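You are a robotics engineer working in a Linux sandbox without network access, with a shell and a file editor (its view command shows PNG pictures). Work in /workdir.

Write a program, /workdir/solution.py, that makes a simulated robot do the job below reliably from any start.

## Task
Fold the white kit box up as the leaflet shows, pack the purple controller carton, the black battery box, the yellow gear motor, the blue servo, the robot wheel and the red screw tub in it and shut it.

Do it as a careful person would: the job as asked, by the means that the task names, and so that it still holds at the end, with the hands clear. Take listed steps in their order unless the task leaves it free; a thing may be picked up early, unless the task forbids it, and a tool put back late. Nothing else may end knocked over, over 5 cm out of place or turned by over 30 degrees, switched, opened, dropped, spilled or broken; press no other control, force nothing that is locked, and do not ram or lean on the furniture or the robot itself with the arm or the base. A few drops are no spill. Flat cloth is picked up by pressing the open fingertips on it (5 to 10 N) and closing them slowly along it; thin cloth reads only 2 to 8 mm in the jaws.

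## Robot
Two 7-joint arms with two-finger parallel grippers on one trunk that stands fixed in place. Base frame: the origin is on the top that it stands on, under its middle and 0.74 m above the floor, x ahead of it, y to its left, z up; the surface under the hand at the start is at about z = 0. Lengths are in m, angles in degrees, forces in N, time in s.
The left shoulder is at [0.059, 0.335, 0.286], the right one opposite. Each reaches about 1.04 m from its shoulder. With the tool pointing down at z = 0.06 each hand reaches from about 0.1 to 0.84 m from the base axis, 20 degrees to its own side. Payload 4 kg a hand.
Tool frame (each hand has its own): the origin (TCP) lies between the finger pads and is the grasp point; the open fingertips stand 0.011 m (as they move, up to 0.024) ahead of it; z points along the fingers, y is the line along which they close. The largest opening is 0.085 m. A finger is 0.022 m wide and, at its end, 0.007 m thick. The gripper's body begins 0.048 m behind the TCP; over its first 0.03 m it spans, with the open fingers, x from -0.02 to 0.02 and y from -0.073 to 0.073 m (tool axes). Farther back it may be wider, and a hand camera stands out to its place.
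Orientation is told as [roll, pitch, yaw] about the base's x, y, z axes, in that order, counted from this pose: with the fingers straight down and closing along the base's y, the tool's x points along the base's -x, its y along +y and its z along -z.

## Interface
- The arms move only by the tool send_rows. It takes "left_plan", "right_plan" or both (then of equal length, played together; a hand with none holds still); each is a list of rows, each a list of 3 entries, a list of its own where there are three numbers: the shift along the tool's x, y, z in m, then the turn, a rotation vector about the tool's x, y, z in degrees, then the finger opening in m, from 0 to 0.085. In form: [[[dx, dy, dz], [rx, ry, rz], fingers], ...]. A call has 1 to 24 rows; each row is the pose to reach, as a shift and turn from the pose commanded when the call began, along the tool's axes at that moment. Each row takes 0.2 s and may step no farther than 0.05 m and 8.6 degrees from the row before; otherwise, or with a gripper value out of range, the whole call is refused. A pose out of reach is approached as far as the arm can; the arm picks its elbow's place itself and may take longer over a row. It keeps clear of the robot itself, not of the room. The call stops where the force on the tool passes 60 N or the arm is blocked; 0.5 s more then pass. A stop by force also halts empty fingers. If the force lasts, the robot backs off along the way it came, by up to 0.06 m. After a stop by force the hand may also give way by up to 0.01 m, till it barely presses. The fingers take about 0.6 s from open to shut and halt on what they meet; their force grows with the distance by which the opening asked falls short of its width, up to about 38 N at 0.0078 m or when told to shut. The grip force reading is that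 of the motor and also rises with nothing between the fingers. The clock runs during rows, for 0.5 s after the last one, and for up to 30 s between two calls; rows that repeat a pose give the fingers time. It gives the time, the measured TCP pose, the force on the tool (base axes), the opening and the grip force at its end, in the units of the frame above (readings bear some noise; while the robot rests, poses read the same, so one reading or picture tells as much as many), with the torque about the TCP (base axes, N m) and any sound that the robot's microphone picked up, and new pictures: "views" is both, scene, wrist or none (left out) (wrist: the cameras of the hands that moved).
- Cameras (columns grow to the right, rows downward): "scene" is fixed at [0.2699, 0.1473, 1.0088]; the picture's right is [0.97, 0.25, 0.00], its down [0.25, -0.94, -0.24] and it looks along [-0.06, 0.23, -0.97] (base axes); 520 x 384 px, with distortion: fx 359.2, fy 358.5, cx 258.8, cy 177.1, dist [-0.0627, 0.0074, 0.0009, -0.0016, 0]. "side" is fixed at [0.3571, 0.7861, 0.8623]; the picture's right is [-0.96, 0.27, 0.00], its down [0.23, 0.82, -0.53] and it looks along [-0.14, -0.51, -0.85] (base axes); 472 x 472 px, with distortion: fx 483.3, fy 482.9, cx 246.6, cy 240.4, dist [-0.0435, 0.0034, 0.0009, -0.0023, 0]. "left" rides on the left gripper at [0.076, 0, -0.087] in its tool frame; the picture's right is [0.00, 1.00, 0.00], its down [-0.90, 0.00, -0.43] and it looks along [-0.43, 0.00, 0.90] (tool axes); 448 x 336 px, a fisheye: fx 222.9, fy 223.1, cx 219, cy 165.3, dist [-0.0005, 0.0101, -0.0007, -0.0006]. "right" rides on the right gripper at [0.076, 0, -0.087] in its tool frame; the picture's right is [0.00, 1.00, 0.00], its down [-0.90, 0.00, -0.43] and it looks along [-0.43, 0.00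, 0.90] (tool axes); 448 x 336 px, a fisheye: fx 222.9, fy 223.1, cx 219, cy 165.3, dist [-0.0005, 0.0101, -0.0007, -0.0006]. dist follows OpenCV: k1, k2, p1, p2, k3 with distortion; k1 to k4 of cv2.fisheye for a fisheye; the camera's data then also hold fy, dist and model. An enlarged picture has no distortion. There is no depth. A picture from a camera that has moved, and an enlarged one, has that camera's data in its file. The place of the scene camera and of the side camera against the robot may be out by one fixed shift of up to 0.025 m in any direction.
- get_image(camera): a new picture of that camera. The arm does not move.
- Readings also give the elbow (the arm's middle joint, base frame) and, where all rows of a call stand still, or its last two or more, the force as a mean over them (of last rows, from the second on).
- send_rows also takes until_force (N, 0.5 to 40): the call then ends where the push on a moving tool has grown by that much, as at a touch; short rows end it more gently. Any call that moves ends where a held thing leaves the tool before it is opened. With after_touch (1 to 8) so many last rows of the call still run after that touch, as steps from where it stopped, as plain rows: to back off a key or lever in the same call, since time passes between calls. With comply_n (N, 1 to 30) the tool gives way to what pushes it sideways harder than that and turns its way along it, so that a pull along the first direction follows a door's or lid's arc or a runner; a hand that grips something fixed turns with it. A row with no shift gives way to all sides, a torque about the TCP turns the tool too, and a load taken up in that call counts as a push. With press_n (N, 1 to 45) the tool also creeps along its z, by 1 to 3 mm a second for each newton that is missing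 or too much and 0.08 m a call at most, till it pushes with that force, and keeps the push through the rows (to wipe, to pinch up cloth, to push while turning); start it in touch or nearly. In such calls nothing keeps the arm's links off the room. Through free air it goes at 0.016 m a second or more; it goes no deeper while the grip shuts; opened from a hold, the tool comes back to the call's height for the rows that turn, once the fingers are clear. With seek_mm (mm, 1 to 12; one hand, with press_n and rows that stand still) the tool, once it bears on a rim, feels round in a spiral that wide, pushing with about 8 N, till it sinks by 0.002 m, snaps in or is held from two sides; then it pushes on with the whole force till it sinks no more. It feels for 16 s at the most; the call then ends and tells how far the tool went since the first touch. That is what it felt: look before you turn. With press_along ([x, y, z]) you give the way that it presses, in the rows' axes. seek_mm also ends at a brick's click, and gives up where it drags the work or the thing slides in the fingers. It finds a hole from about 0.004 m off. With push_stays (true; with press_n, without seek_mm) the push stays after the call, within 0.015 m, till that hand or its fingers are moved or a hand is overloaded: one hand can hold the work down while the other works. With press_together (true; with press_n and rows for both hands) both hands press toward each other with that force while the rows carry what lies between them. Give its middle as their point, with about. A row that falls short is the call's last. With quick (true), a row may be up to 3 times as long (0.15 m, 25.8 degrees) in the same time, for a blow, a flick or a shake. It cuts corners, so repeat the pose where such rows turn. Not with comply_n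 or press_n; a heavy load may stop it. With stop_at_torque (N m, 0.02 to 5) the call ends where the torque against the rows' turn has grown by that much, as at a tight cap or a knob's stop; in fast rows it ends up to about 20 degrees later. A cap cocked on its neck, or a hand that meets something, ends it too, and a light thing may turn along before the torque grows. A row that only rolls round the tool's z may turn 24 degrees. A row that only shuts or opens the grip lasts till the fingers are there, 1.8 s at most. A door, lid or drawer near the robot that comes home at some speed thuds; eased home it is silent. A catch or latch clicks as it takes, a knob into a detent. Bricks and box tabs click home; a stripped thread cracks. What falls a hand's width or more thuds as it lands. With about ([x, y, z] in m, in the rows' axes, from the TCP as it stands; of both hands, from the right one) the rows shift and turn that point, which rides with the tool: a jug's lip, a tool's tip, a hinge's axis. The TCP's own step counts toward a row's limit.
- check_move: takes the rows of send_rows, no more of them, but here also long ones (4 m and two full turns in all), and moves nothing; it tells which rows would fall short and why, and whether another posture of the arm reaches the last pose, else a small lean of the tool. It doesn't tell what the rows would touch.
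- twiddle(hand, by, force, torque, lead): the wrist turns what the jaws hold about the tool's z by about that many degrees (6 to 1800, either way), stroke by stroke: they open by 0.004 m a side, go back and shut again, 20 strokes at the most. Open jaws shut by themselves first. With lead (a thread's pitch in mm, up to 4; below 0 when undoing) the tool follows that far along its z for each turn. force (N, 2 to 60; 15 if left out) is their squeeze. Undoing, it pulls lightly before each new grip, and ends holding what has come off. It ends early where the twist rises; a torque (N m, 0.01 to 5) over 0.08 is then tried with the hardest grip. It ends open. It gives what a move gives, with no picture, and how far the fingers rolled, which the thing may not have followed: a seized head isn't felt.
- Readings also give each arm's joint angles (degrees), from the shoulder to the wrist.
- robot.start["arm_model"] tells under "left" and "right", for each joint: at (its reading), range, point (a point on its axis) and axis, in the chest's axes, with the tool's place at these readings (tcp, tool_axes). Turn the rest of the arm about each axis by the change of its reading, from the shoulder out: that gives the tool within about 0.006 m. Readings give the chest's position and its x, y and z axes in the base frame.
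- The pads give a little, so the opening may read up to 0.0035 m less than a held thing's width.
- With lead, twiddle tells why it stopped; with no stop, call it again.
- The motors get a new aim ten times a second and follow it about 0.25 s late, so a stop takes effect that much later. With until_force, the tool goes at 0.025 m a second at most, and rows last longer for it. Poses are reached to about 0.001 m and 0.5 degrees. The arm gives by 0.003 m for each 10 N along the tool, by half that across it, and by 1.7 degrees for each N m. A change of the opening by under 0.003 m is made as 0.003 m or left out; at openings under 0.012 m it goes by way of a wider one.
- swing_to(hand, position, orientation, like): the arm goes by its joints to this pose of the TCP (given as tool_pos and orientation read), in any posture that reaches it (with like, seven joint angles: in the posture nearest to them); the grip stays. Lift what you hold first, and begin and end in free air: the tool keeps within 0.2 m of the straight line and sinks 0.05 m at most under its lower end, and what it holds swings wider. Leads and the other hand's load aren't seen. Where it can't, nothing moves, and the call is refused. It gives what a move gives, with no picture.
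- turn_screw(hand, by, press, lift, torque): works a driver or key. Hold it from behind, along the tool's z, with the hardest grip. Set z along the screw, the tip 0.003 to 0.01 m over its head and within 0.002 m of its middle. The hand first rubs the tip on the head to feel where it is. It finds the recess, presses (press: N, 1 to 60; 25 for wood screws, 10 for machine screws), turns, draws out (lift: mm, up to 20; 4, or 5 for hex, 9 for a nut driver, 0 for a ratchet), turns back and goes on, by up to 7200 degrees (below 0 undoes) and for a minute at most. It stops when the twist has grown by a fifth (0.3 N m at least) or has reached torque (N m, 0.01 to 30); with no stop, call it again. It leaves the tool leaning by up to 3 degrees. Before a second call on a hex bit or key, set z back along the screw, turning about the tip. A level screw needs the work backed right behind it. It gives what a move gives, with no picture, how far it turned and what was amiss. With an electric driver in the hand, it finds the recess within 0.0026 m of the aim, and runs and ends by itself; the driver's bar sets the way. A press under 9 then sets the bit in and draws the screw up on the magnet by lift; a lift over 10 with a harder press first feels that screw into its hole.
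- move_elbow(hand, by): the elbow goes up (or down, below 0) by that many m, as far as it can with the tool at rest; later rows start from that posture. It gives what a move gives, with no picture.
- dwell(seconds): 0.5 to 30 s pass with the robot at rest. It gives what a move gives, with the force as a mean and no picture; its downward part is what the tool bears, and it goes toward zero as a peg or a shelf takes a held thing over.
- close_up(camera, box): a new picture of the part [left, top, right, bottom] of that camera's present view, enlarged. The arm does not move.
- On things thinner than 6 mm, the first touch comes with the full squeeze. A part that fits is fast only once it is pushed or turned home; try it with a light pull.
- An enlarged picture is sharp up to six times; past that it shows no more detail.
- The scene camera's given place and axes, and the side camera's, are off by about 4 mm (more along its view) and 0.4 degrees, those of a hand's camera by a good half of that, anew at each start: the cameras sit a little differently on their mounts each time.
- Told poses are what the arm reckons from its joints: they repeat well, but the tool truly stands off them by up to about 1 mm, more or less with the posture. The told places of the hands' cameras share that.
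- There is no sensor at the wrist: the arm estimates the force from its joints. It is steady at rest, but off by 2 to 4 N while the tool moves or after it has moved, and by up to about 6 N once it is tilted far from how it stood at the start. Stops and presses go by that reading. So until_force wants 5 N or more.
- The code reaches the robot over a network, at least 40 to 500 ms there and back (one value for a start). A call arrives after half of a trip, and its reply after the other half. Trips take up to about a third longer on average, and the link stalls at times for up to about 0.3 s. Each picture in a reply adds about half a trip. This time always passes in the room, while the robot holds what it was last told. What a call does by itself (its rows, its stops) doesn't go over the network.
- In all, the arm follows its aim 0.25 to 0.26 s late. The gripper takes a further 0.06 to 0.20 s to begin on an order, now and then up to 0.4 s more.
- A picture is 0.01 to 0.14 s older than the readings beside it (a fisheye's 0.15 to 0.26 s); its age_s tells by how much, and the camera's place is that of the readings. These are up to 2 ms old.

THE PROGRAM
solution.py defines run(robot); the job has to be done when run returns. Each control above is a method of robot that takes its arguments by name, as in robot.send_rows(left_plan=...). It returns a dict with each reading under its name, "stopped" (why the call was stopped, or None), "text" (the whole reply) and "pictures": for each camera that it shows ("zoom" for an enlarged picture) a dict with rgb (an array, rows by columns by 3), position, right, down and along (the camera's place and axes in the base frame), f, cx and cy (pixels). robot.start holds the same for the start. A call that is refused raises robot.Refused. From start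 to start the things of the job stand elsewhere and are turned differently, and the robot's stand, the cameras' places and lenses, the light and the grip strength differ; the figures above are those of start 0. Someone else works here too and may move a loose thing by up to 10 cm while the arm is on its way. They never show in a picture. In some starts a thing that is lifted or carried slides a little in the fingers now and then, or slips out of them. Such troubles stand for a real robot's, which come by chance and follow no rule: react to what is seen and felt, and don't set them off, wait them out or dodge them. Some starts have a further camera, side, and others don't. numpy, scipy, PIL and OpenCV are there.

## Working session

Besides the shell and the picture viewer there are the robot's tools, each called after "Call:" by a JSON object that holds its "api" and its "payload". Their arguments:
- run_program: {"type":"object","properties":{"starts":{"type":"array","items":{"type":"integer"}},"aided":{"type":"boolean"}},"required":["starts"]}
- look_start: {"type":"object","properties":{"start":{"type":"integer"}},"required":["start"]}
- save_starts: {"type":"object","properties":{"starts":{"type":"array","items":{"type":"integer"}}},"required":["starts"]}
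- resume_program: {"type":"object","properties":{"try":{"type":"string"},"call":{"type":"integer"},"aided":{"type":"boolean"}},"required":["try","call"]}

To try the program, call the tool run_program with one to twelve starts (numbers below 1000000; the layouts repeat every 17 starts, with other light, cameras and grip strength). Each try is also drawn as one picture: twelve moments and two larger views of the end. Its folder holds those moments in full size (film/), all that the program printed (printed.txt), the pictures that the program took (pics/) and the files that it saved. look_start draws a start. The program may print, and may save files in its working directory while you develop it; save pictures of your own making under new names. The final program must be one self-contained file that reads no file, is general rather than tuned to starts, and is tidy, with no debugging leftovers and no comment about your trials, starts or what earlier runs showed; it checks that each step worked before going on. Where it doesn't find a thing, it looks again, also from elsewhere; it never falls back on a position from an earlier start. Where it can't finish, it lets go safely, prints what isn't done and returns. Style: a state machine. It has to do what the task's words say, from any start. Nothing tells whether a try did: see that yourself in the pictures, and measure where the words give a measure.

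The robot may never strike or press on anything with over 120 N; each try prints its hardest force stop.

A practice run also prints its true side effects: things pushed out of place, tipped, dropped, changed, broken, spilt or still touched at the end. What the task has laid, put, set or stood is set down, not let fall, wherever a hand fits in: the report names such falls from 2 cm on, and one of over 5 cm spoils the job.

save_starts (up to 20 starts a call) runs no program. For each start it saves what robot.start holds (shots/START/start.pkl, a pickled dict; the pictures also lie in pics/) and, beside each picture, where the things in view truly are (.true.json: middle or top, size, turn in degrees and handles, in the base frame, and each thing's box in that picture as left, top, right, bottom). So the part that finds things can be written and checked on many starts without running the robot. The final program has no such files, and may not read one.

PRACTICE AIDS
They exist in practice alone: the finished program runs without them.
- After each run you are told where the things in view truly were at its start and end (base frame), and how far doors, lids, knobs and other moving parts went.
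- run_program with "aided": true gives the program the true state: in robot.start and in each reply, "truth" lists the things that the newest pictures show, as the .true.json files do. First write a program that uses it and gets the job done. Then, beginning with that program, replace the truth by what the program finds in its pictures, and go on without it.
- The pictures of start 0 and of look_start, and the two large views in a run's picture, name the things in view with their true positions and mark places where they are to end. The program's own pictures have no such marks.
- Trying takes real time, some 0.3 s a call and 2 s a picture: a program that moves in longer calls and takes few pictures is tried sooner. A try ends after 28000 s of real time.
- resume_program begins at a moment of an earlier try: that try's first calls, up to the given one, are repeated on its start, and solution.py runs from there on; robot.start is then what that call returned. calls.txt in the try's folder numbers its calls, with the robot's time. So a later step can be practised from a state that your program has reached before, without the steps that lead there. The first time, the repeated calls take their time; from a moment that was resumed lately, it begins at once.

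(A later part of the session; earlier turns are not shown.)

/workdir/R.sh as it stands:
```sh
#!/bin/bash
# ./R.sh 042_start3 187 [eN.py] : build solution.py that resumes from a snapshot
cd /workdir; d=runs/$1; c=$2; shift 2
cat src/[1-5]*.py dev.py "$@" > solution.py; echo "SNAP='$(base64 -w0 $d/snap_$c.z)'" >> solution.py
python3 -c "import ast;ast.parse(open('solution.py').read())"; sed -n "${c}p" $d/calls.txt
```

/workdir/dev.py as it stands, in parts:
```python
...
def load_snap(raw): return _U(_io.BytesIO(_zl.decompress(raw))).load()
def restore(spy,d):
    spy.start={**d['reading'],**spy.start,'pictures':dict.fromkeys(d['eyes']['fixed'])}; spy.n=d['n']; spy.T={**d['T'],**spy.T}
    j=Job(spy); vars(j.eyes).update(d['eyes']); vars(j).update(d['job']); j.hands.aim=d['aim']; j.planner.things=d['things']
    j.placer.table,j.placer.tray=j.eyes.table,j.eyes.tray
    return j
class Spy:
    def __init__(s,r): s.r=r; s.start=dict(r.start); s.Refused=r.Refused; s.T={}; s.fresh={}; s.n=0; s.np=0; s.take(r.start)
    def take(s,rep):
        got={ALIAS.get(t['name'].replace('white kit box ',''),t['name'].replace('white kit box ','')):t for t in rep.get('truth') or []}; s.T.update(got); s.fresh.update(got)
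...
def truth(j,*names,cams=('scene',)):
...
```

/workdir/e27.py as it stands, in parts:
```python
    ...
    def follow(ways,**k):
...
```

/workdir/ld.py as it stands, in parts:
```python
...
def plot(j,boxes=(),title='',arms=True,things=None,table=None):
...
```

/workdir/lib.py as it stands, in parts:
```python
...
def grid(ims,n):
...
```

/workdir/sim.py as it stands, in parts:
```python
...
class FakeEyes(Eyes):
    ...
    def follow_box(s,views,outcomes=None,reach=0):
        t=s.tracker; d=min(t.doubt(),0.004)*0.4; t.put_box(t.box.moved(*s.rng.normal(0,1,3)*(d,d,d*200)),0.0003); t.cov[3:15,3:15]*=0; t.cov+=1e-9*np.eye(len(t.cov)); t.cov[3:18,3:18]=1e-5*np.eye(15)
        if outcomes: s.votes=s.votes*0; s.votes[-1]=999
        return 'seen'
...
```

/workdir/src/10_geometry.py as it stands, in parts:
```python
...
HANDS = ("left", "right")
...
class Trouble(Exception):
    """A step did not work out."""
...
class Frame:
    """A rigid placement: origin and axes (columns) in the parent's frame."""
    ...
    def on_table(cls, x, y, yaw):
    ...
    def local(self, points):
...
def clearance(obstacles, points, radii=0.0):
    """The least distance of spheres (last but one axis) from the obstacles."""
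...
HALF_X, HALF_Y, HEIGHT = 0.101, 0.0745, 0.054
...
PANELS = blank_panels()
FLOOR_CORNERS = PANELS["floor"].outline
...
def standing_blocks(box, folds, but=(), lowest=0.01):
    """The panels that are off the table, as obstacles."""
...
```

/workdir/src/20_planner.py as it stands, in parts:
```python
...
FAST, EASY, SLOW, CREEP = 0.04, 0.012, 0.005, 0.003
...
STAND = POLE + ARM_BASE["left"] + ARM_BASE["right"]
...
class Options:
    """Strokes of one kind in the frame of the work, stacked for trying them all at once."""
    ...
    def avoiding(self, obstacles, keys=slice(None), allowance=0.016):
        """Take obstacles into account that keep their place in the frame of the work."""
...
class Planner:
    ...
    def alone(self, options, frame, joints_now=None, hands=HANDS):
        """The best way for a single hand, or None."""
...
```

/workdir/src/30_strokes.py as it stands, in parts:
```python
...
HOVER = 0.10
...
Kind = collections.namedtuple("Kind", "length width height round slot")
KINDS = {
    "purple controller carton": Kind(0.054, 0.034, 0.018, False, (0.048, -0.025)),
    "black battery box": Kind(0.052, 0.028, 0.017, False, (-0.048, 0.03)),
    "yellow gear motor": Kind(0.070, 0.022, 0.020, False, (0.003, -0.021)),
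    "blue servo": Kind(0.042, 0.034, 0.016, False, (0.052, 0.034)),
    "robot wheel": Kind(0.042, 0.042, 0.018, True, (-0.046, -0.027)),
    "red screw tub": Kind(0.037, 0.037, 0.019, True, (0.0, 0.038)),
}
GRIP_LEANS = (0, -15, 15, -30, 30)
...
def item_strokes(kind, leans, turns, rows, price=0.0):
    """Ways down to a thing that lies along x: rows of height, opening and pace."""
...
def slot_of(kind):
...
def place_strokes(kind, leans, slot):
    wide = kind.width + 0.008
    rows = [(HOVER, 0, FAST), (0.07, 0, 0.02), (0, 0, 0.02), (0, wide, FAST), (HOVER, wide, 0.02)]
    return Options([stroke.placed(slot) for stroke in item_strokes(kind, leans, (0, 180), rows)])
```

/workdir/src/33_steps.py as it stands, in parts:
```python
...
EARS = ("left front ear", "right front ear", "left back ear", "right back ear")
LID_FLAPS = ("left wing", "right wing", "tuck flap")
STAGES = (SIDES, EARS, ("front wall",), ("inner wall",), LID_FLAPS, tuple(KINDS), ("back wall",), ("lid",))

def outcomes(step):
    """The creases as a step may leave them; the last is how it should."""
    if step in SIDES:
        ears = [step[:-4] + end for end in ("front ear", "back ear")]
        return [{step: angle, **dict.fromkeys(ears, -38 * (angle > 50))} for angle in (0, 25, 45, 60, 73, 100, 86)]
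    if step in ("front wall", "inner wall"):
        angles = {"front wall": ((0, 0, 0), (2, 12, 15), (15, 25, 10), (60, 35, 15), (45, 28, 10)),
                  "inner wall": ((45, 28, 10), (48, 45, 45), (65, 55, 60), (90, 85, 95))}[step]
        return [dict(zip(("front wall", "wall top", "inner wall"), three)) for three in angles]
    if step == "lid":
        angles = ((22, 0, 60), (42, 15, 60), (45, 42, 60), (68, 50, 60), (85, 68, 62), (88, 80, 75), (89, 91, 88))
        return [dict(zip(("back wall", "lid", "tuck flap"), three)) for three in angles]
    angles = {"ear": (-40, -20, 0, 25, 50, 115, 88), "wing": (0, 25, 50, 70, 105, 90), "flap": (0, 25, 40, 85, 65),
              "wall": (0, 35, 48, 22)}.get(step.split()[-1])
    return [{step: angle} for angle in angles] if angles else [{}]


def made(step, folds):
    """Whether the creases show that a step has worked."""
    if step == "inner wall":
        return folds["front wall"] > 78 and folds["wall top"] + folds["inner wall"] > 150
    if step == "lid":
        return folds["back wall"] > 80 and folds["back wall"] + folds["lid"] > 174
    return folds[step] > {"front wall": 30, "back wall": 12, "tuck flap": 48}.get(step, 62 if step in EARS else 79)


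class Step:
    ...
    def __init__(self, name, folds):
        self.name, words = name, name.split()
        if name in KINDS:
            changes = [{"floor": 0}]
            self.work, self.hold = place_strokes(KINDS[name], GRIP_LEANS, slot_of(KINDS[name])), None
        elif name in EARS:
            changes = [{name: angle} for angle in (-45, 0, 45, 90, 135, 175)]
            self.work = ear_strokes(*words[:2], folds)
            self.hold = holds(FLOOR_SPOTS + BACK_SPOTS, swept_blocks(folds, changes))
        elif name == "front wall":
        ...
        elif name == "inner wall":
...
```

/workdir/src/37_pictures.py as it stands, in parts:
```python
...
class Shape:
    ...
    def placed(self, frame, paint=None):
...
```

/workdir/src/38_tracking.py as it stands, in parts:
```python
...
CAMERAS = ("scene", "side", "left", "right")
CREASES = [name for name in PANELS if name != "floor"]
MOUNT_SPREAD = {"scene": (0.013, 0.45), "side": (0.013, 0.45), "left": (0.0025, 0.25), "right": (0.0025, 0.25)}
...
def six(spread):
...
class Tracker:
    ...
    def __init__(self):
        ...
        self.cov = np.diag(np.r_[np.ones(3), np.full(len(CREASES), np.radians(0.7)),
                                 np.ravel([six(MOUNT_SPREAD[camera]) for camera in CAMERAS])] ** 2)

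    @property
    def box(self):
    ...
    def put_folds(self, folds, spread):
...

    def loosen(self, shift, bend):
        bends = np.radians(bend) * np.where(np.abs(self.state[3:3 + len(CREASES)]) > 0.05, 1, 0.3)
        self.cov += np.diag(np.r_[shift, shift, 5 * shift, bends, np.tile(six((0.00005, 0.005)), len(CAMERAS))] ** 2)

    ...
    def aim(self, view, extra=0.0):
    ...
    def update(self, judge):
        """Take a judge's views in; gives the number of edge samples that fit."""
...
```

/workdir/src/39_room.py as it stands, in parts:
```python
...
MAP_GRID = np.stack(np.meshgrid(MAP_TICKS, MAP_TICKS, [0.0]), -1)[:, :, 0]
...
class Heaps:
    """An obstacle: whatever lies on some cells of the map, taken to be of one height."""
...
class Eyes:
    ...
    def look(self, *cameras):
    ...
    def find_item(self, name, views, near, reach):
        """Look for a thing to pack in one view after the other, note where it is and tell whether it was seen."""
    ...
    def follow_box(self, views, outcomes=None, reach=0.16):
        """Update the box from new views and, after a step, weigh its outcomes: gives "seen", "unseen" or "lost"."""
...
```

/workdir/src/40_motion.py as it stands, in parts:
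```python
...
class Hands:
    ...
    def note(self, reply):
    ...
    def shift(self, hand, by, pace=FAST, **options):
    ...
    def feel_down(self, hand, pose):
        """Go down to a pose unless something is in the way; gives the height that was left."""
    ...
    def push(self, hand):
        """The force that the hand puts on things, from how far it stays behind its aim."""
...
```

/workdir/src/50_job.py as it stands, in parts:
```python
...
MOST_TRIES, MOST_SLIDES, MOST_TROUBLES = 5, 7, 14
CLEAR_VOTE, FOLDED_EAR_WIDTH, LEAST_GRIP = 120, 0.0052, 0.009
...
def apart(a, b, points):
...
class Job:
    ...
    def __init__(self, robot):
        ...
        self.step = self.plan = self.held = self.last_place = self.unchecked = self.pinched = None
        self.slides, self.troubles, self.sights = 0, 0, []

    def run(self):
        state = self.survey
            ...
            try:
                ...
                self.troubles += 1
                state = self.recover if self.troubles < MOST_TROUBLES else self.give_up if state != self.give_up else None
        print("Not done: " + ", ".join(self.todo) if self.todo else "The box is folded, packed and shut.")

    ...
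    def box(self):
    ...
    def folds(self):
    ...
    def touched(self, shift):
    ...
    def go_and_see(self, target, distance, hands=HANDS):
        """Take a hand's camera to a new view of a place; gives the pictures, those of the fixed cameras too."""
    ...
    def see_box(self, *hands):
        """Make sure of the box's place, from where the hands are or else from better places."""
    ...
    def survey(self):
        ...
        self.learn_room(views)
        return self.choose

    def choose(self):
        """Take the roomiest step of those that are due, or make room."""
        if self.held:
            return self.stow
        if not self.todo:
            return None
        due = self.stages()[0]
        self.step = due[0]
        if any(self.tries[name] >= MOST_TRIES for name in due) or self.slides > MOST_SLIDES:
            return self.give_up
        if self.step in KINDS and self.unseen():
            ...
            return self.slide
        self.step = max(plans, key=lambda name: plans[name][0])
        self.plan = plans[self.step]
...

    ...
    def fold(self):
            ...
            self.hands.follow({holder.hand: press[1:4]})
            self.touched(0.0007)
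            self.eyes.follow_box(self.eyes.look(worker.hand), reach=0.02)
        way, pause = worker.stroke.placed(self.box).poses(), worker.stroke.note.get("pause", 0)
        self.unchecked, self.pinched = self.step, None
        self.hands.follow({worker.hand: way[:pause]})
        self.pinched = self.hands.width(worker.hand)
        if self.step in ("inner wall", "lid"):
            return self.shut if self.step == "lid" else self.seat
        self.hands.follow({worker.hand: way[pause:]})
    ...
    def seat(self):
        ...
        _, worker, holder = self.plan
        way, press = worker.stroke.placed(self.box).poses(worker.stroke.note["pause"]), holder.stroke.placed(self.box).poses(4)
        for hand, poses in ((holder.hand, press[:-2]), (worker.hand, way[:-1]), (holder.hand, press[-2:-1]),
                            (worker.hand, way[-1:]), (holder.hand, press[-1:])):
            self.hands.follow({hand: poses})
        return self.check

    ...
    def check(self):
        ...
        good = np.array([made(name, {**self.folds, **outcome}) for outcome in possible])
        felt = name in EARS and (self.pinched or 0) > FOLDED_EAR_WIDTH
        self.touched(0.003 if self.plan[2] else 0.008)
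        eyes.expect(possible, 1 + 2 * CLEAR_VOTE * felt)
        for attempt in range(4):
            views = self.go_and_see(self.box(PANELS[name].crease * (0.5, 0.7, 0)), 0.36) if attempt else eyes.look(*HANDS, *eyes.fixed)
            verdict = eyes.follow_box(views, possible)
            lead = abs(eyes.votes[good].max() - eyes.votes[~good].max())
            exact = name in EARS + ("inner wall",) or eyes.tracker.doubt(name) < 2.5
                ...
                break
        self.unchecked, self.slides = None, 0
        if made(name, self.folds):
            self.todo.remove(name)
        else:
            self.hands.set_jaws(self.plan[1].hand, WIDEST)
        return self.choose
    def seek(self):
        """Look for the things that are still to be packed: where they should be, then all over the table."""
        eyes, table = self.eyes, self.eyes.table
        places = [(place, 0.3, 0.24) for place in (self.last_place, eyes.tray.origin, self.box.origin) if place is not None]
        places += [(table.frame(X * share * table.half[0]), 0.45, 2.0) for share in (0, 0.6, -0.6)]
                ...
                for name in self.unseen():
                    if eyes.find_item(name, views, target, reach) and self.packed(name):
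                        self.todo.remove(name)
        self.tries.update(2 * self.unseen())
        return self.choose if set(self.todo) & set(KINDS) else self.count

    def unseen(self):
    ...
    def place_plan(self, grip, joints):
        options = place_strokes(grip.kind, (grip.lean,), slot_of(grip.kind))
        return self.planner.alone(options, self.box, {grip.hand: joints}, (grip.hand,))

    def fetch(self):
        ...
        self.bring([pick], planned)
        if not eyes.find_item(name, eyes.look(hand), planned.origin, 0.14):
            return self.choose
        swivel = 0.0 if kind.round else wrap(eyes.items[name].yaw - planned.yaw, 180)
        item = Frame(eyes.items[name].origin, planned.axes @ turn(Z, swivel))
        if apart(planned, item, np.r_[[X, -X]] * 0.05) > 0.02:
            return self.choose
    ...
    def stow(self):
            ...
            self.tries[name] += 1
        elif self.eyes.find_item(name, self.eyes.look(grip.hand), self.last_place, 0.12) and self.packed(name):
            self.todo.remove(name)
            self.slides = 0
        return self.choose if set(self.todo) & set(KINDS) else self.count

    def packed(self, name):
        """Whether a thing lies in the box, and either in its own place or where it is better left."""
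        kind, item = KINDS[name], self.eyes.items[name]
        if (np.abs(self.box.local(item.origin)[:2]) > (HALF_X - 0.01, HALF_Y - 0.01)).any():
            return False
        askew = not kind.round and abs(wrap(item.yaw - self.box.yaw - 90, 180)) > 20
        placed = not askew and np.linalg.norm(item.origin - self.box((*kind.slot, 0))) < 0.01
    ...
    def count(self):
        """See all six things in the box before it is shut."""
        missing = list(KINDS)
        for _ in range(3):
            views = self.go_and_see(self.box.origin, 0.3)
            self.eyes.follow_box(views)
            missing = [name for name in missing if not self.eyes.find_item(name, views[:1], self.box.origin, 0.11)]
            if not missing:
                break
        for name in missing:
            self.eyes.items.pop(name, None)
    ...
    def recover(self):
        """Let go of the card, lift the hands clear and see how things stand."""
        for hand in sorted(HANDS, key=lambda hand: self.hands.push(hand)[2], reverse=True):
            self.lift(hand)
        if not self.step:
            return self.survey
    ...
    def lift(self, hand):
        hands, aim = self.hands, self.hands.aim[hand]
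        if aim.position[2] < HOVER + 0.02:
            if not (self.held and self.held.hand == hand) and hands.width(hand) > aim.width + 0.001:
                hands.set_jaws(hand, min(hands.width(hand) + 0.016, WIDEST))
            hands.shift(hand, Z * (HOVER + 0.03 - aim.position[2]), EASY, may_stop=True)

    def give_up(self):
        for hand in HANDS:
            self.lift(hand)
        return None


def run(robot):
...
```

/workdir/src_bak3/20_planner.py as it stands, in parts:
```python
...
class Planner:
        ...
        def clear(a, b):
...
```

```bash
cd /workdir && python3 - <<'E'
def sub(p,*pairs):
    s=open(p).read()
    for a,b in pairs:
        assert s.count(a)==1,(p,a,s.count(a)); s=s.replace(a,b)
    open(p,'w').write(s)
sub('src/38_tracking.py',
('''                                 np.ravel([six(MOUNT_SPREAD[camera]) for camera in CAMERAS])] ** 2)
''','''                                 np.ravel([six(MOUNT_SPREAD[camera]) for camera in CAMERAS])] ** 2)
        self.fast = set()
'''),
('''    def loosen(self, shift, bend):
        bends = np.radians(bend) * np.where(np.abs(self.state[3:3 + len(CREASES)]) > 0.05, 1, 0.3)
''','''    def fasten(self, folds):
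        self.put_folds(folds, 0.2)
        self.fast |= set(folds)

    def loosen(self, shift, bend):
        bends = np.radians([0 if name in self.fast else bend if abs(angle) > 3 else 0.3 * bend
                            for name, angle in self.folds.items()])
'''))
sub('src/33_steps.py',
('LID_FLAPS, tuple(KINDS), ("back wall",), ("lid",))','LID_FLAPS, ("back wall",), tuple(KINDS), ("lid",))\nLOCKED = dict.fromkeys(("wall top", "inner wall", "left front ear", "right front ear"), 90)'),
('(68, 50, 60), (85, 68, 62),','(66, 48, 60), (84, 52, 58), (85, 68, 62),'),
('''place_strokes(KINDS[name], GRIP_LEANS, slot_of(KINDS[name])), None''','''stowing_strokes(KINDS[name], GRIP_LEANS, folds), None'''))
sub('src/30_strokes.py',
('Kind(0.070, 0.022, 0.020, False, (0.003, -0.021))','Kind(0.072, 0.022, 0.020, False, (0.003, -0.022))'),
('Kind(0.037, 0.037, 0.019, True, (0.0, 0.038))','Kind(0.037, 0.037, 0.019, True, (0.0, 0.04))'),
('''    return Options([stroke.placed(slot) for stroke in item_strokes(kind, leans, (0, 180), rows)])
''','''    return Options([stroke.placed(slot) for stroke in item_strokes(kind, leans, (0, 180), rows)])


def stowing_strokes(kind, leans, folds):
    return place_strokes(kind, leans, slot_of(kind)).avoiding(standing_blocks(Frame(), folds))
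'''))
sub('src/50_job.py',
('''        self.slides, self.troubles, self.sights = 0, 0, []
''','''        self.slides, self.troubles, self.sights, self.stowed = 0, 0, [], set()
'''),
('''                state = self.recover if self.troubles < MOST_TROUBLES else self.give_up if state != self.give_up else None
''','''                state = self.recover if self.troubles <= MOST_TROUBLES else None
'''),
('''key=lambda name: plans[name][0])''','''key=lambda name: plans[name][0] - 0.01 * self.tries[name])'''),
('''            self.touched(0.0007)
            self.eyes.follow_box(self.eyes.look(worker.hand), reach=0.02)
''','''            self.touched(0.0007)
            verdict = self.eyes.follow_box(self.eyes.look(worker.hand))
            if apart(planned, self.box, FLOOR_CORNERS) > 0.012 or verdict == "lost" and self.tries[self.step] < 2:
                self.hands.follow({holder.hand: press[2::-1]})
                self.touched(0.004)
                self.see_box(*HANDS)
                return self.choose
'''),
('''        self.unchecked, self.pinched = self.step, None
''','''        self.unchecked, self.pinched, self.hands.clicks = self.step, None, 0
'''),
('''        way, press = worker.stroke.placed(self.box).poses(worker.stroke.note["pause"]), holder.stroke.placed(self.box).poses(4)
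        for hand, poses in ((holder.hand, press[:-2]), (worker.hand, way[:-1]), (holder.hand, press[-2:-1]),
                            (worker.hand, way[-1:]), (holder.hand, press[-1:])):
            self.hands.follow({hand: poses})
''','''        way = worker.stroke.placed(self.box).poses(worker.stroke.note["pause"])
        press = holder.stroke.placed(self.box).poses(4)
        self.hands.follow({holder.hand: press[:-5]})
        self.hands.follow({holder.hand: press[-5:-2]}, may_stop=True)
        for ways in ({worker.hand: way[:-1]}, {holder.hand: press[-2:-1]}, {worker.hand: way[-1:]}, {holder.hand: press[-1:]}):
            self.hands.follow(ways)
'''),
('''        felt = name in EARS and (self.pinched or 0) > FOLDED_EAR_WIDTH
''','''        clicked, verdicts = self.hands.clicks >= 2, set()
        felt = (self.pinched or 0) > FOLDED_EAR_WIDTH if name in EARS else name == "inner wall" and clicked
'''),
('''            views = self.go_and_see(self.box(PANELS[name].crease * (0.5, 0.7, 0)), 0.36) if attempt else eyes.look(*HANDS, *eyes.fixed)
            verdict = eyes.follow_box(views, possible)
''','''            crease = self.box(PANELS[name].crease * (0.5, 0.7, 0))
            views = self.go_and_see(crease, 0.36) if attempt else eyes.look(*HANDS, *eyes.fixed)
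            verdict = eyes.follow_box(views, possible, 0.16 + 0.05 * attempt)
            verdicts.add(verdict)
'''),
('''        self.unchecked, self.slides = None, 0
        if made(name, self.folds):
            self.todo.remove(name)
        else:
''','''        if "seen" not in verdicts:
            raise Trouble("the box is not to be made out")
        self.unchecked, self.slides = None, 0
        if made(name, self.folds) and (name != "inner wall" or clicked or self.tries[name] >= 3):
            self.todo.remove(name)
            eyes.tracker.fasten(LOCKED if name == "inner wall" else {})
        else:
'''),
('''                    if eyes.find_item(name, views, target, reach) and self.packed(name):
                        self.todo.remove(name)
        self.tries.update(2 * self.unseen())
        return''','''                    if eyes.find_item(name, views, target, reach):
                        self.take_stock(name)
        for name in self.unseen():
            self.tries[name] += 2
            if name in self.stowed:
                self.stowed.remove(name)
                self.todo.remove(name)
        return'''),
('''        """Look for the things that are still to be packed: where they should be, then all over the table."""''',
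'''        """Look for the things that are still to be packed: where they should be, then all over the table.

        One that was set down in the box and is nowhere else is only hidden there."""'''),
('''        options = place_strokes(grip.kind, (grip.lean,), slot_of(grip.kind))
        return self.planner.alone(options, self.box, {grip.hand: joints}, (grip.hand,))''',
'''        options = stowing_strokes(grip.kind, (grip.lean,), self.folds)
        return self.planner.alone(options, self.box, {grip.hand: joints}, (grip.hand,))'''),
('''        if not eyes.find_item(name, eyes.look(hand), planned.origin, 0.14):
            return self.choose
''','''        if not eyes.find_item(name, eyes.look(hand), planned.origin, 0.14):
            if self.tries[name] % 1:
                return self.choose
            eyes.items[name] = planned
'''),
('''        elif self.eyes.find_item(name, self.eyes.look(grip.hand), self.last_place, 0.12) and self.packed(name):
            self.todo.remove(name)
            self.slides = 0
        return self.choose if set(self.todo) & set(KINDS) else self.count
''','''            return self.choose
        self.eyes.items[name], self.slides = self.box @ slot_of(grip.kind), 0
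        self.eyes.find_item(name, self.eyes.look(grip.hand), self.last_place, 0.12)
        self.take_stock(name)
        return self.choose if set(self.todo) & set(KINDS) else self.count

    def take_stock(self, name):
        self.stowed.discard(name)
        if self.packed(name):
            self.stowed.add(name)
            self.todo.remove(name)
'''),
('''        missing = list(KINDS)
        for _ in range(3):
            views = self.go_and_see(self.box.origin, 0.3)
            self.eyes.follow_box(views)
            missing = [name for name in missing if not self.eyes.find_item(name, views[:1], self.box.origin, 0.11)]
            if not missing:
                break
''','''        missing = [name for name in KINDS if name in self.stowed]
        for _ in range(3):
            if missing:
                views = self.go_and_see(self.box.origin, 0.3)
                self.eyes.follow_box(views)
                missing = [name for name in missing
                           if not (self.eyes.find_item(name, views[:1], self.box.origin, 0.11) and self.inside(name))]
'''),
('''        kind, item = KINDS[name], self.eyes.items[name]
        if (np.abs(self.box.local(item.origin)[:2]) > (HALF_X - 0.01, HALF_Y - 0.01)).any():
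            return False
''','''        kind, item = KINDS[name], self.eyes.items[name]
        if not self.inside(name):
            return False
'''),
('''    def packed(self, name):''','''    def inside(self, name):
        return (np.abs(self.box.local(self.eyes.items[name].origin)[:2]) < (HALF_X - 0.01, HALF_Y - 0.01)).all()

    def packed(self, name):'''),
('''        for hand in sorted(HANDS, key=lambda hand: self.hands.push(hand)[2], reverse=True):
            self.lift(hand)
''','''        if self.troubles == MOST_TROUBLES:
            return self.give_up
        for hand in sorted(HANDS, key=lambda hand: self.hands.push(hand)[2], reverse=True):
            self.lift(hand)
'''),
('''        if aim.position[2] < HOVER + 0.02:
''','''        if aim.position[2] < HOVER + 0.04:
'''),
('''            hands.shift(hand, Z * (HOVER + 0.03 - aim.position[2]), EASY, may_stop=True)
''','''            way = 2 * Z - aim.axes[:, 2]
            hands.shift(hand, way / way[2] * (HOVER + 0.05 - aim.position[2]), EASY, may_stop=True)
'''),
('''    def give_up(self):
''','''    def give_up(self):
        """Set down what is held, right where it is, and lift the hands clear."""
        if self.held:
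            hand, aim, self.held = self.held.hand, self.hands.aim[self.held.hand], None
            self.hands.feel_down(hand, aim._replace(position=aim.position * (1, 1, 0) + Z * 0.025, pace=0.02))
'''))
E
cat ld.py; cat e26.py e27.py; ls runs/049_start24/snap* | tr '\n' ' '; grep -E "^(SEEK|SLIDE|FOLD tuck|FOLD . wing)" runs/049_start2[034]/log.txt runs/049_start19/log.txt | cut -c1-90
```

```text
import glob,sys,time
for f in sorted(glob.glob('/workdir/src/[12345]*.py'))+['/workdir/devroom.py']: exec(compile(open(f).read(),f,'exec'))
_print=print; exec(open('/workdir/dev.py').read()); print=log=_print
import lib,pickle
class NoRobot:
    start={}; Refused=KeyError
def offline(run,call):
    return restore(Spy(NoRobot()),load_snap(open(f'/workdir/runs/{run}/snap_{call}.z','rb').read()))
def plot(j,boxes=(),title='',arms=True,things=None,table=None):
    g=MAP_GRID+Z*0.003; im=np.full(g.shape,255,np.uint8); im[(table or j.eyes.table).distance(g)<0]=(170,210,170)
    for n,o in list((things or j.planner.things).items())+[('s',s) for s in STAND]: im[o.distance(g)<0]={'heaps':(0,0,255),'tray':(90,90,90),'s':(0,0,0)}.get(n,(200,150,100))
    px=lambda p:np.int32((np.asarray(p)[...,:2]-MAP_TICKS[0])/MAP_STEP+.5)
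    for k,(b,f) in enumerate(boxes or [(j.box,j.folds)]):
        fr=panel_frames(b,f)
        for n,p in PANELS.items(): cv2.polylines(im,[px(fr[n](p.outline))],True,[(120,0,120),(0,120,200),(0,140,0),(200,0,0)][k%4],1)
    if arms:
        for h in HANDS:
            s=j.hands.spheres(h)[0]; pts=px(np.array([j.planner.arms[h].shoulder,s[len(HAND_RADII)+5],s[16],s[0]])); cv2.polylines(im,[pts],False,(0,0,160),2)
    im=im[::-1][70:430,90:450].copy(); cv2.putText(im,title,(3,14),0,0.5,(0,0,0),1); return im
def dev_hook(j):
    if int(abs(j.hands.reading['left_tool_pos'][0])*1e4)%2: j.eyes.fixed=['scene']; log('NO SIDE')
def dev_hook(j):
    f=j.hands.follow; names=['back wall','lid','tuck flap']
    def follow(ways,**k):
        if not j.unchecked in TRACE: return f(ways,**k)
        for i,ps in enumerate(zip(*ways.values())):
            f({h:[p] for h,p in zip(ways,ps)},**k); h=list(ways)[0]; q=j.hands.pose(h); tip=j.box.local(q.position+tip_ahead(q.width)*q.axes[:,2])
            log('  %s %2d tip %s w%.1f F%s'%(h[0],i,(tip*1000).round().astype(int),q.width*1000,(j.hands.push(h)@j.box.axes).round().astype(int)),truth(j,*names,cams=('scene',j.plan[1].hand)))
        return True
    j.hands.follow=follow
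    c=j.check
    def check():
        n=j.unchecked; r=c()
        if n=='lid' or n in j.todo: raise Enough
        return r
    j.check=check
TRACE=['lid']
runs/049_start24/snap_110.z runs/049_start24/snap_127.z runs/049_start24/snap_138.z runs/049_start24/snap_155.z runs/049_start24/snap_171.z runs/049_start24/snap_191.z runs/049_start24/snap_202.z runs/049_start24/snap_218.z runs/049_start24/snap_233.z runs/049_start24/snap_249.z runs/049_start24/snap_254.z runs/049_start24/snap_272.z runs/049_start24/snap_290.z runs/049_start24/snap_310.z runs/049_start24/snap_32.z runs/049_start24/snap_329.z runs/049_start24/snap_334.z runs/049_start24/snap_352.z runs/049_start24/snap_361.z runs/049_start24/snap_385.z runs/049_start24/snap_397.z runs/049_start24/snap_415.z runs/049_start24/snap_448.z runs/049_start24/snap_50.z runs/049_start24/snap_60.z runs/049_start24/snap_76.z runs/049_start24/snap_93.z runs/049_start20/log.txt:SLIDE left front ear t=227 call=93 
runs/049_start20/log.txt:SLIDE left wing t=430 call=171 
runs/049_start20/log.txt:FOLD tuck flap t=499 call=197 m22 l z[-0.2  0. ] x[0. 1.] @[-28 3
runs/049_start20/log.txt:SEEK purple controller carton t=565 call=227 
runs/049_start20/log.txt:SEEK black battery box t=695 call=287 
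runs/049_start20/log.txt:SLIDE black battery box t=739 call=309 
runs/049_start20/log.txt:SEEK black battery box t=767 call=321 
runs/049_start20/log.txt:SLIDE lid t=1048 call=439 
runs/049_start20/log.txt:SLIDE lid t=1074 call=449 
runs/049_start20/log.txt:SLIDE lid t=1082 call=453 
runs/049_start20/log.txt:SLIDE lid t=1082 call=456 
runs/049_start20/log.txt:SLIDE lid t=1082 call=459 
runs/049_start20/log.txt:SLIDE lid t=1082 call=459 
runs/049_start20/log.txt:SLIDE lid t=1082 call=459 
runs/049_start20/log.txt:SLIDE lid t=1082 call=459 
runs/049_start23/log.txt:SLIDE right side t=103 call=47 
runs/049_start23/log.txt:SLIDE right back ear t=291 call=123 
runs/049_start23/log.txt:SLIDE left wing t=441 call=186 
runs/049_start23/log.txt:FOLD tuck flap t=470 call=196 m20 l z[-0.4  0. ] x[0. 1.] @[  0 3
runs/049_start23/log.txt:SEEK purple controller carton t=561 call=243 
runs/049_start23/log.txt:SEEK black battery box t=631 call=283 
runs/049_start23/log.txt:SLIDE back wall t=773 call=366 
runs/049_start24/log.txt:SLIDE right side t=91 call=50 
runs/049_start24/log.txt:SLIDE right back ear t=254 call=127 
runs/049_start24/log.txt:SLIDE left wing t=396 call=191 
runs/049_start24/log.txt:FOLD tuck flap t=461 call=218 m21 l z[-0.2  0. ] x[0. 1.] @[-28 3
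runs/049_start24/log.txt:SEEK purple controller carton t=517 call=249 
runs/049_start24/log.txt:SEEK black battery box t=660 call=329 
runs/049_start24/log.txt:SLIDE robot wheel t=707 call=352 
runs/049_start19/log.txt:SLIDE right back ear t=245 call=107 
runs/049_start19/log.txt:FOLD tuck flap t=445 call=190 m20 l z[-0.2  0. ] x[0. 1.] @[  0 3
runs/049_start19/log.txt:SEEK purple controller carton t=548 call=237 
runs/049_start19/log.txt:SEEK black battery box t=641 call=288 
runs/049_start19/log.txt:SEEK black battery box t=671 call=303 
runs/049_start19/log.txt:SEEK black battery box t=680 call=310 
runs/049_start19/log.txt:SEEK black battery box t=693 call=317 
runs/049_start19/log.txt:SEEK black battery box t=714 call=326 
runs/049_start19/log.txt:SEEK black battery box t=738 call=337 
runs/049_start19/log.txt:SEEK black battery box t=749 call=344 
runs/049_start19/log.txt:SEEK black battery box t=770 call=352 
runs/049_start19/log.txt:SLIDE black battery box t=895 call=415 
runs/049_start19/log.txt:SEEK black battery box t=950 call=442 
```

```bash
cd /workdir && python3 - <<'E'
s=open('dev.py').read()
s=s.replace("    j.placer.table,j.placer.tray=j.eyes.table,j.eyes.tray\n","    j.placer.table,j.placer.tray=j.eyes.table,j.eyes.tray\n    if not hasattr(j.eyes.tracker,'fast'):\n        j.eyes.tracker.fast=set()\n        if 'inner wall' not in j.todo: j.eyes.tracker.fasten(LOCKED)\n")
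open('dev.py','w').write(s)
s=open('sim.py').read()
s=s.replace("if outcomes: s.votes=s.votes*0; s.votes[-1]=999","if outcomes: s.votes=s.votes*0; s.votes[-1]=999; s.hands.clicks=2")
open('sim.py','w').write(s)
E
./R.sh 049_start19 237
```

```text
237 549.5 s get_image
```

Call:
{"api": "resume_program", "payload": {"try": "049_start19", "call": 237, "aided": true}}

```text
start 19: the program ran to its end; ended at 1103 s after 259 calls; force stops 0; side effects: none; picture: runs/054_start19/film.png
truly, at the start (base frame, m): white kit box middle [0.327, 0.381, 0.001], turned 117.0 degrees; purple controller carton middle [0.62, 0.603, 0.013], turned -132.0 degrees; white kit box inside top [0.326, 0.381, 0.002], turned 117.0 degrees; black battery box middle [0.561, 0.539, 0.013], turned -135.0 degrees; yellow gear motor middle [0.564, 0.655, 0.014], turned -131.0 degrees; blue servo middle [0.506, 0.589, 0.012], turned -134.0 degrees; robot wheel middle [0.509, 0.706, 0.013], turned -130.0 degrees; red screw tub middle [0.449, 0.642, 0.014], turned -133.0 degrees; box leaflet middle [0.534, 0.149, 0.133], turned -132.0 degrees; white kit box left back ear middle [0.297, 0.222, 0.001], turned to 0.0 degrees (shut 90.0, open 0.0); white kit box left lid wing middle [0.202, 0.183, 0.001], turned to 0.0 degrees (shut 90.0, open 0.0); white kit box left side middle [0.386, 0.268, 0.001], turned to 0.0 degrees (shut 90.0, open 0.0); white kit box right front ear middle [0.359, 0.541, 0.001], turned to -0.0 degrees (shut 90.0, open 0.0); white kit box right side middle [0.269, 0.494, 0.001], turned to 0.0 degrees (shut 90.0, open 0.0); white kit box right back ear middle [0.18, 0.448, 0.001], turned to 0.0 degrees (shut 90.0, open 0.0); white kit box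 left front ear middle [0.476, 0.315, 0.001], turned to -0.0 degrees (shut 90.0, open 0.0)
truly, at the end (base frame, m): white kit box middle [0.26, 0.222, 0.001], turned -1.0 degrees; purple controller carton middle [0.307, 0.195, 0.011], turned -91.0 degrees; white kit box inside top [0.26, 0.223, 0.002], turned -1.0 degrees; black battery box middle [0.212, 0.253, 0.011], turned -91.0 degrees; yellow gear motor middle [0.266, 0.192, 0.012], turned -91.0 degrees; blue servo middle [0.311, 0.255, 0.01], turned 89.0 degrees; robot wheel middle [0.214, 0.195, 0.011], turned -162.0 degrees; red screw tub middle [0.261, 0.263, 0.012], turned -150.0 degrees; white kit box wall top middle [0.258, 0.15, 0.054], turned to 92.8 degrees (shut 90.0, open 0.0); white kit box front wall middle [0.258, 0.147, 0.028], turned to 89.5 degrees (shut 90.0, open 0.0); white kit box lid flap middle [0.258, 0.156, 0.029], turned to 86.9 degrees (shut 90.0, open 0.0); white kit box inner wall middle [0.258, 0.152, 0.028], turned to 86.4 degrees (shut 90.0, open 0.0); white kit box right front ear middle [0.33, 0.148, 0.027], turned to 89.6 degrees (shut 90.0, open 0.0); white kit box left front ear middle [0.186, 0.151, 0.028], turned to 89.6 degrees (shut 90.0, open 0.0); white kit box lid middle [0.26, 0.228, 0.053], turned to 93.0 degrees (shut 90.0, open 0.0); white kit box right lid wing middle [0.356, 0.222, 0.032], turned to 93.0 degrees (shut 90.0, open 0.0)
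truly, parts that move: white kit box left back ear turns from 90 (shut) to 0 (open) degrees: 0 at the start, -66.9 to 172 on the way, 89.5 at the end; white kit box left lid wing turns from 90 (shut) to 0 (open) degrees: 0 at the start, 0 to 172 on the way, 92.7 at the end; white kit box left side turns from 90 (shut) to 0 (open) degrees: 0 at the start, 0 to 162 on the way, 89.5 at the end; white kit box right front ear turns from 90 (shut) to 0 (open) degrees: -0 at the start, -76.7 to 172 on the way, 89.6 at the end; white kit box right side turns from 90 (shut) to 0 (open) degrees: 0 at the start, 0 to 165.5 on the way, 89.8 at the end; white kit box right back ear turns from 90 (shut) to 0 (open) degrees: 0 at the start, -82 to 172 on the way, 89.5 at the end; white kit box left front ear turns from 90 (shut) to 0 (open) degrees: -0 at the start, -66.7 to 172 on the way, 89.6 at the end; white kit box back wall turns from 90 (shut) to 0 (open) degrees: -0 at the start, -0.3 to 90.5 on the way, 87.8 at the end
```

```bash
cd /workdir && ./F.sh 054 | cut -c1-300; grep -A8 "^FOLD back wall" runs/054_start19/log.txt | cut -c1-170; grep -A8 "^FOLD lid" runs/054_start19/log.txt | cut -c1-170; grep -c TILT runs/054_start19/log.txt
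```

```text
# runs/054_start19 bw@237 seek:@255 
  ?item wheel left True err -4.3,0.6,0
 +ygm@259 +pcc@278 +rst@295 +bs@313 +rw@330 slide:@349 +bbb@358 
  ?item box left False [0.212, 0.257, 0.011]
 count:@375 l@379 
  !!-> FAILED bw=88/? ld=84/? tf=88/? pinch 0.0832 moved 5,0  votes [-49906 -29993 -22332 -17531 -13412  -7864  -2016      0]
 l@405 
  !!-> FAILED bw=88/? ld=84/? tf=88/? pinch 0.0832 moved 0,0  votes [-52675 -32128 -22361 -17786 -13409  -7893  -2057      0]
 l@428 
  !!-> FAILED bw=88/? ld=85/? tf=88/? pinch 0.0832 moved 0,0  votes [-52631 -32146 -22428 -17894 -13538  -7927  -2075      0]
 l@451 
  ?lerisc seen box 259,225,-1 d1.5 err -0.8,3.8,-0.5
  !!-> FAILED bw=87/? ld=86/? tf=88/? pinch 0.0829 moved 0,0  votes [-78402 -56185 -40425 -23944 -18519 -12453  -2827      0]
 l@478 
  ?lerisc seen box 259,225,-1 d1.4 err -0.7,3.6,-0.3
  The box is folded, packed and shut.
  END t=1101
FOLD back wall t=549 call=237 m20 l z[-0.3 -0. ] x[ 1. -0.] @[  0 270] | r z[0.2 0.2] x[-0.7  0.7] @[-60 -72]
     lerisc seen box 237,227,-5 d0.7 err -0.5,0.2,0.3 
     le seen box 237,227,-5 d1.0 err -0.7,0.3,0.3 
CHECK back wall t=590 call=252 
     lerisc seen box 237,227,-5 d0.9 err 0.2,0.3,0.3 
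   -> OK bw=30/? pinch 0.06 moved 1,0  votes [-7865     0 -6970 -3550]
SEEK purple controller carton t=590 call=255 
     item carton left True err -1.3,3.1,2 
     item box left True err -1.3,1.5,0 
FOLD lid t=832 call=379 m18 l z[-0.4 -0.2] x[ 0.9 -0.1] @[-10 250] | r z[-0.2  0.5] x[ 0.  -0.8] @[  0 -72]
     lerisc seen box 259,228,-1 d0.7 err -0.6,1.0,-0.2 
     le seen box 259,228,-1 d1.1 err -0.3,1.2,-0.3 
SHUT lid t=869 call=391 
CHECK lid t=892 call=397 
     lerisc seen box 259,225,-1 d1.5 err -0.9,3.0,-0.5 
     lesc seen box 259,223,-1 d0.9 err -0.6,1.6,-0.3 ld=84/92
   -> FAILED bw=88/? ld=84/? tf=88/? pinch 0.0832 moved 5,0  votes [-49906 -29993 -22332 -17531 -13412  -7864  -2016      0]
FOLD lid t=901 call=405 m21 l z[-0.4 -0.6] x[ 0.9 -0.3] @[-10  37] | r z[-0.2  0.5] x[ 0.  -0.8] @[  0 -72]
     lerisc seen box 259,223,-1 d0.8 err -0.3,1.7,-0.4 rbe=87/93
     le seen box 259,223,-1 d1.2 err -0.3,1.7,-0.4 
SHUT lid t=919 call=414 
CHECK lid t=942 call=420 
     lerisc seen box 259,225,-1 d1.5 err -0.5,3.5,-0.5 
     lesc seen box 259,223,-1 d0.9 err -0.3,1.5,-0.4 ld=84/92
   -> FAILED bw=88/? ld=84/? tf=88/? pinch 0.0832 moved 0,0  votes [-52675 -32128 -22361 -17786 -13409  -7893  -2057      0]
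FOLD lid t=951 call=428 m21 l z[-0.4 -0.6] x[ 0.9 -0.3] @[-10  37] | r z[-0.2  0.5] x[ 0.  -0.8] @[  0 -72]
     lerisc seen box 259,223,-1 d0.8 err -0.3,1.6,-0.4 
     le seen box 259,224,-1 d1.2 err -0.5,2.2,-0.5 
SHUT lid t=969 call=437 
CHECK lid t=993 call=443 
     lerisc seen box 259,225,-1 d1.5 err -0.8,3.4,-0.5 
     lesc seen box 259,223,-1 d0.9 err -0.5,1.6,-0.5 ld=85/92
   -> FAILED bw=88/? ld=85/? tf=88/? pinch 0.0832 moved 0,0  votes [-52631 -32146 -22428 -17894 -13538  -7927  -2075      0]
FOLD lid t=1002 call=451 m21 l z[-0.4 -0.6] x[ 0.9 -0.3] @[-10  37] | r z[-0.2  0.5] x[ 0.  -0.8] @[  0 -72]
     lerisc seen box 259,223,-1 d0.8 err -0.1,1.5,-0.5 
     le seen box 259,224,-1 d1.2 err -0.1,2.1,-0.6 
SHUT lid t=1019 call=460 
CHECK lid t=1043 call=466 
     lerisc seen box 259,225,-1 d1.5 err -0.8,3.8,-0.5 
     lesc seen box 259,223,-1 d1.0 err -0.9,1.7,-0.5 
     lesc seen box 259,223,-1 d0.7 err -1.0,1.5,-0.3 ld=86/93
   -> FAILED bw=87/? ld=86/? tf=88/? pinch 0.0829 moved 0,0  votes [-78402 -56185 -40425 -23944 -18519 -12453  -2827      0]
FOLD lid t=1058 call=478 m20 l z[-0.4 -0.6] x[ 0.9 -0.3] @[-10  37] | r z[-0.2  0.5] x[ 0.  -0.8] @[  0 -72]
     lerisc seen box 259,223,-1 d0.7 err -0.6,1.5,-0.3 
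     le seen box 259,223,-1 d1.2 err -0.5,2.0,-0.4 
SHUT lid t=1077 call=487 
CHECK lid t=1101 call=493 
     lerisc seen box 259,225,-1 d1.4 err -0.7,3.6,-0.3 
   -> OK bw=89/? ld=88/93 tf=88/87 pinch 0.0832 moved 0,0  votes [-30754 -12423 -13014 -11772  -8777  -4914  -1903      0]
The box is folded, packed and shut.
END t=1101
0
```

View /workdir/runs/054_start19/film.png

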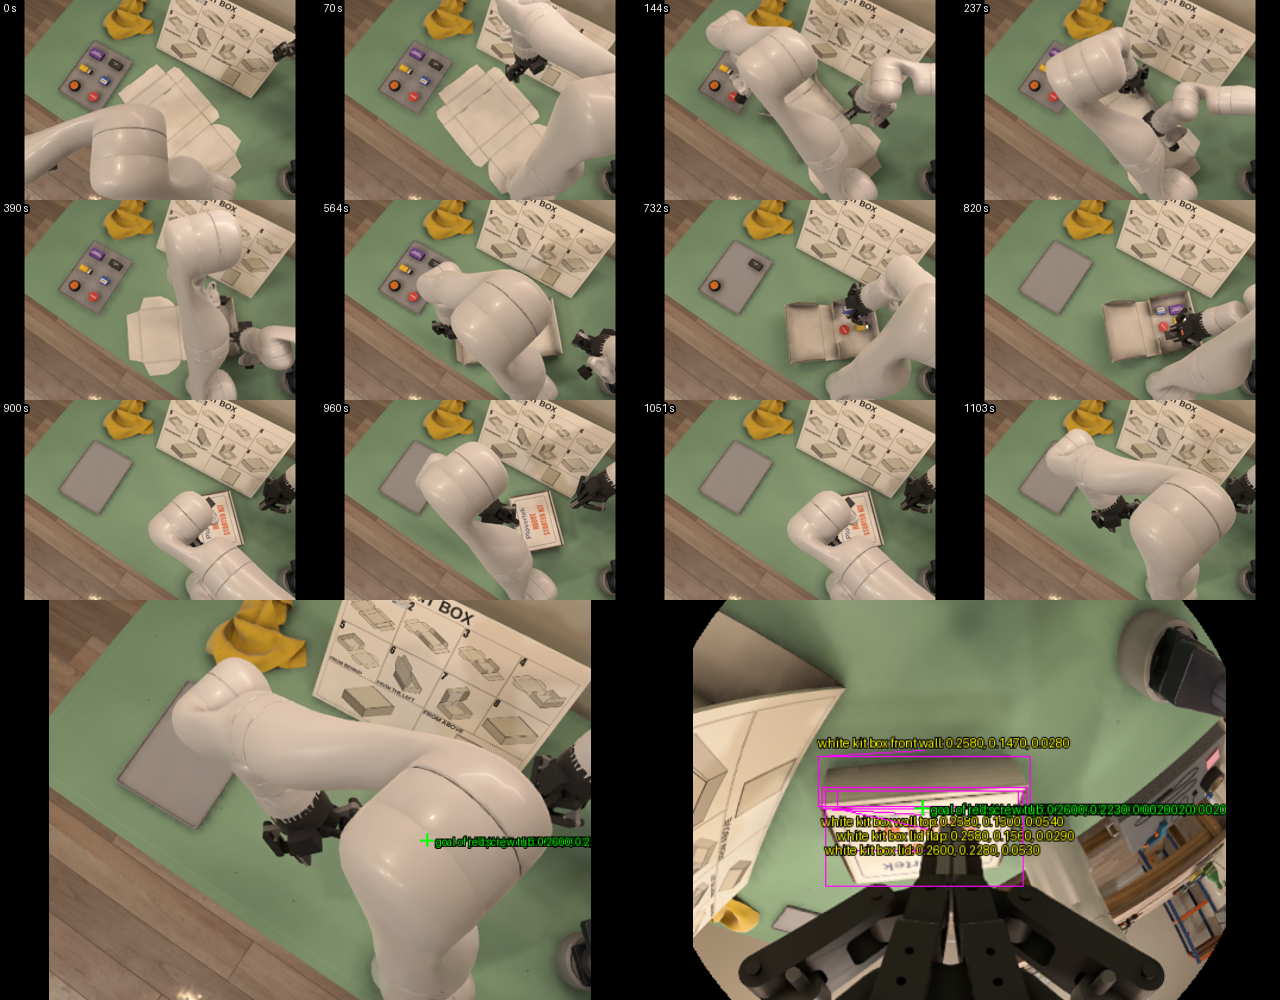

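```bash
cd /workdir && sed -i 's/folds\["back wall"\] + folds\["lid"\] > 174/folds["back wall"] + folds["lid"] > 168/' src/33_steps.py && (timeout 570 python3 sim.py 0 2 4 6 8 10 12 14 16 > o1.txt 2>&1 & timeout 570 python3 sim.py 1 3 5 7 9 11 13 15 > o2.txt 2>&1; wait); cat o1.txt o2.txt
```

```text
0 0 FAIL t=195 cpu=292 [22,25,133 3s] ls:r9 [8,14,133 23s] [1,5,137 29s] rs:r17 [none] lfe:r4 [none] [none] [none] [none] [none] [none] [none] [none] 
2 0 OK t=785 cpu=74 rs:l19 ls:r19 lbe:r24 rfe:l22 lfe:l15 [31,40,93 7s] rbe:l7 fw:l15 iw:l18 iw:l16 iw:l16 [28,27,-10 11s] rw:l21 lw:l21 tf:l19 bw:l22 + + + + [29,29,-10 6s] + [28,30,-10 6s] + ld:l20 
4 0 OK t=812 cpu=59 !looking round: no free way for the arms! rs:l17 ls:r9 rfe:l24 lbe:r23 [22,20,-14 14s] rbe:l20 lfe:r11 fw:r17 iw:r11 iw:r13 iw:r14 rw:l19 lw:l22 tf:l14 bw:l16 + + + + [26,23,-3 4s] + + ld:l14 
6 0 OK t=774 cpu=63 ls:r22 [25,32,100 9s] rs:l11 lbe:r18 rfe:l16 lfe:l12 [25,40,56 7s] rbe:l17 fw:r16 iw:r13 iw:r13 iw:r15 [22,19,-12 11s] rw:r20 lw:l20 tf:l18 bw:l16 + + + + + + ld:l15 {'leaflet x swing': -4, 'leaflet x rows': -4}
1 0 OK t=694 cpu=52 ls:r19 rs:l15 rfe:l24 lfe:l24 lbe:r22 [41,34,128 10s] rbe:r8 fw:l19 iw:l10 iw:l12 iw:l12 tf:r21 rw:l16 lw:r8 [40,41,55 7s] bw:l20 + + + + + + ld:l22 
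3 0 OK t=841 cpu=117 rs:l13 ls:r8 lbe:r25 rfe:l23 [22,20,-19 20s] lfe:r13 !left front ear: no free way for the arms! rbe:l13 lfe:r10 fw:r16 iw:r11 [21,19,-12 15s] iw:r11 iw:r13 tf:l19 rw:r15 [27,28,-22 11s] lw:l22 bw:l16 + + + + [29,30,-32 4s] + + ld:l18 
5 0 OK t=1070 cpu=304 [6,5,125 4s] rs:r12 [0,2,140 17s] [-4,0,155 25s] [none] [none] [-9,-2,166 24s] [-27,-15,-138 32s] ls:l0 lfe:l24 rfe:l19 rbe:r16 lbe:r17 fw:l12 [-28,-13,-137 14s] iw:l2 [-31,-9,-142 15s] iw:l4 iw:l8 tf:r11 lw:r11 [-28,-8,-147 6s] rw:r8 [-25,-5,-148 4s] bw:r6 + + + + + + [-37,-20,16 2s] ld:l12 {'stand bw rows': -36, 'stand ld rows': -37}
7 0 OK t=856 cpu=70 !looking round: no free way for the arms! !looking round: no free way for the arms! !looking round: no free way for the arms! !looking round: no free way for the arms! ls:r18 [31,40,87 15s] rs:l14 lbe:r19 rbe:l15 rfe:l14 lfe:r10 fw:l12 iw:l13 iw:l17 iw:l17 [28,28,-10 10s] rw:l20 tf:l22 lw:l20 bw:l19 + + + [31,30,-25 5s] + + + ld:l20 
```

```bash
cd /workdir && cat > p2.py <<'E'
exec(open('/workdir/ld.py').read())
class J: pass
tiles=[]
for i in map(int,sys.argv[1:]):
    k=27 if i==10 else i; T=lib.truth(k); R=load_snap(open(f'rooms/{i}.z','rb').read()); t=T['white kit box']
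    h=R['things']['heaps']; R['things']['heaps']=Heaps((h.field<0)&(np.linalg.norm(MAP_GRID-R['tray'].origin,axis=-1)<0.42)&(clearance(STAND+[R['things']["leaflet's foot"]],MAP_GRID[:,:,None])>0.07),0.08)
    tiles.append(plot(J(),[(Frame.on_table(*t['centre'][:2],t['yaw']),{})],str(i),False,R['things'],R['table']))
cv2.imwrite('v/a.png',lib.grid(tiles,4))
E
python3 p2.py 0 8 9 11 16 5 12 13 2 4 10 1
```

```text
(no output)
```

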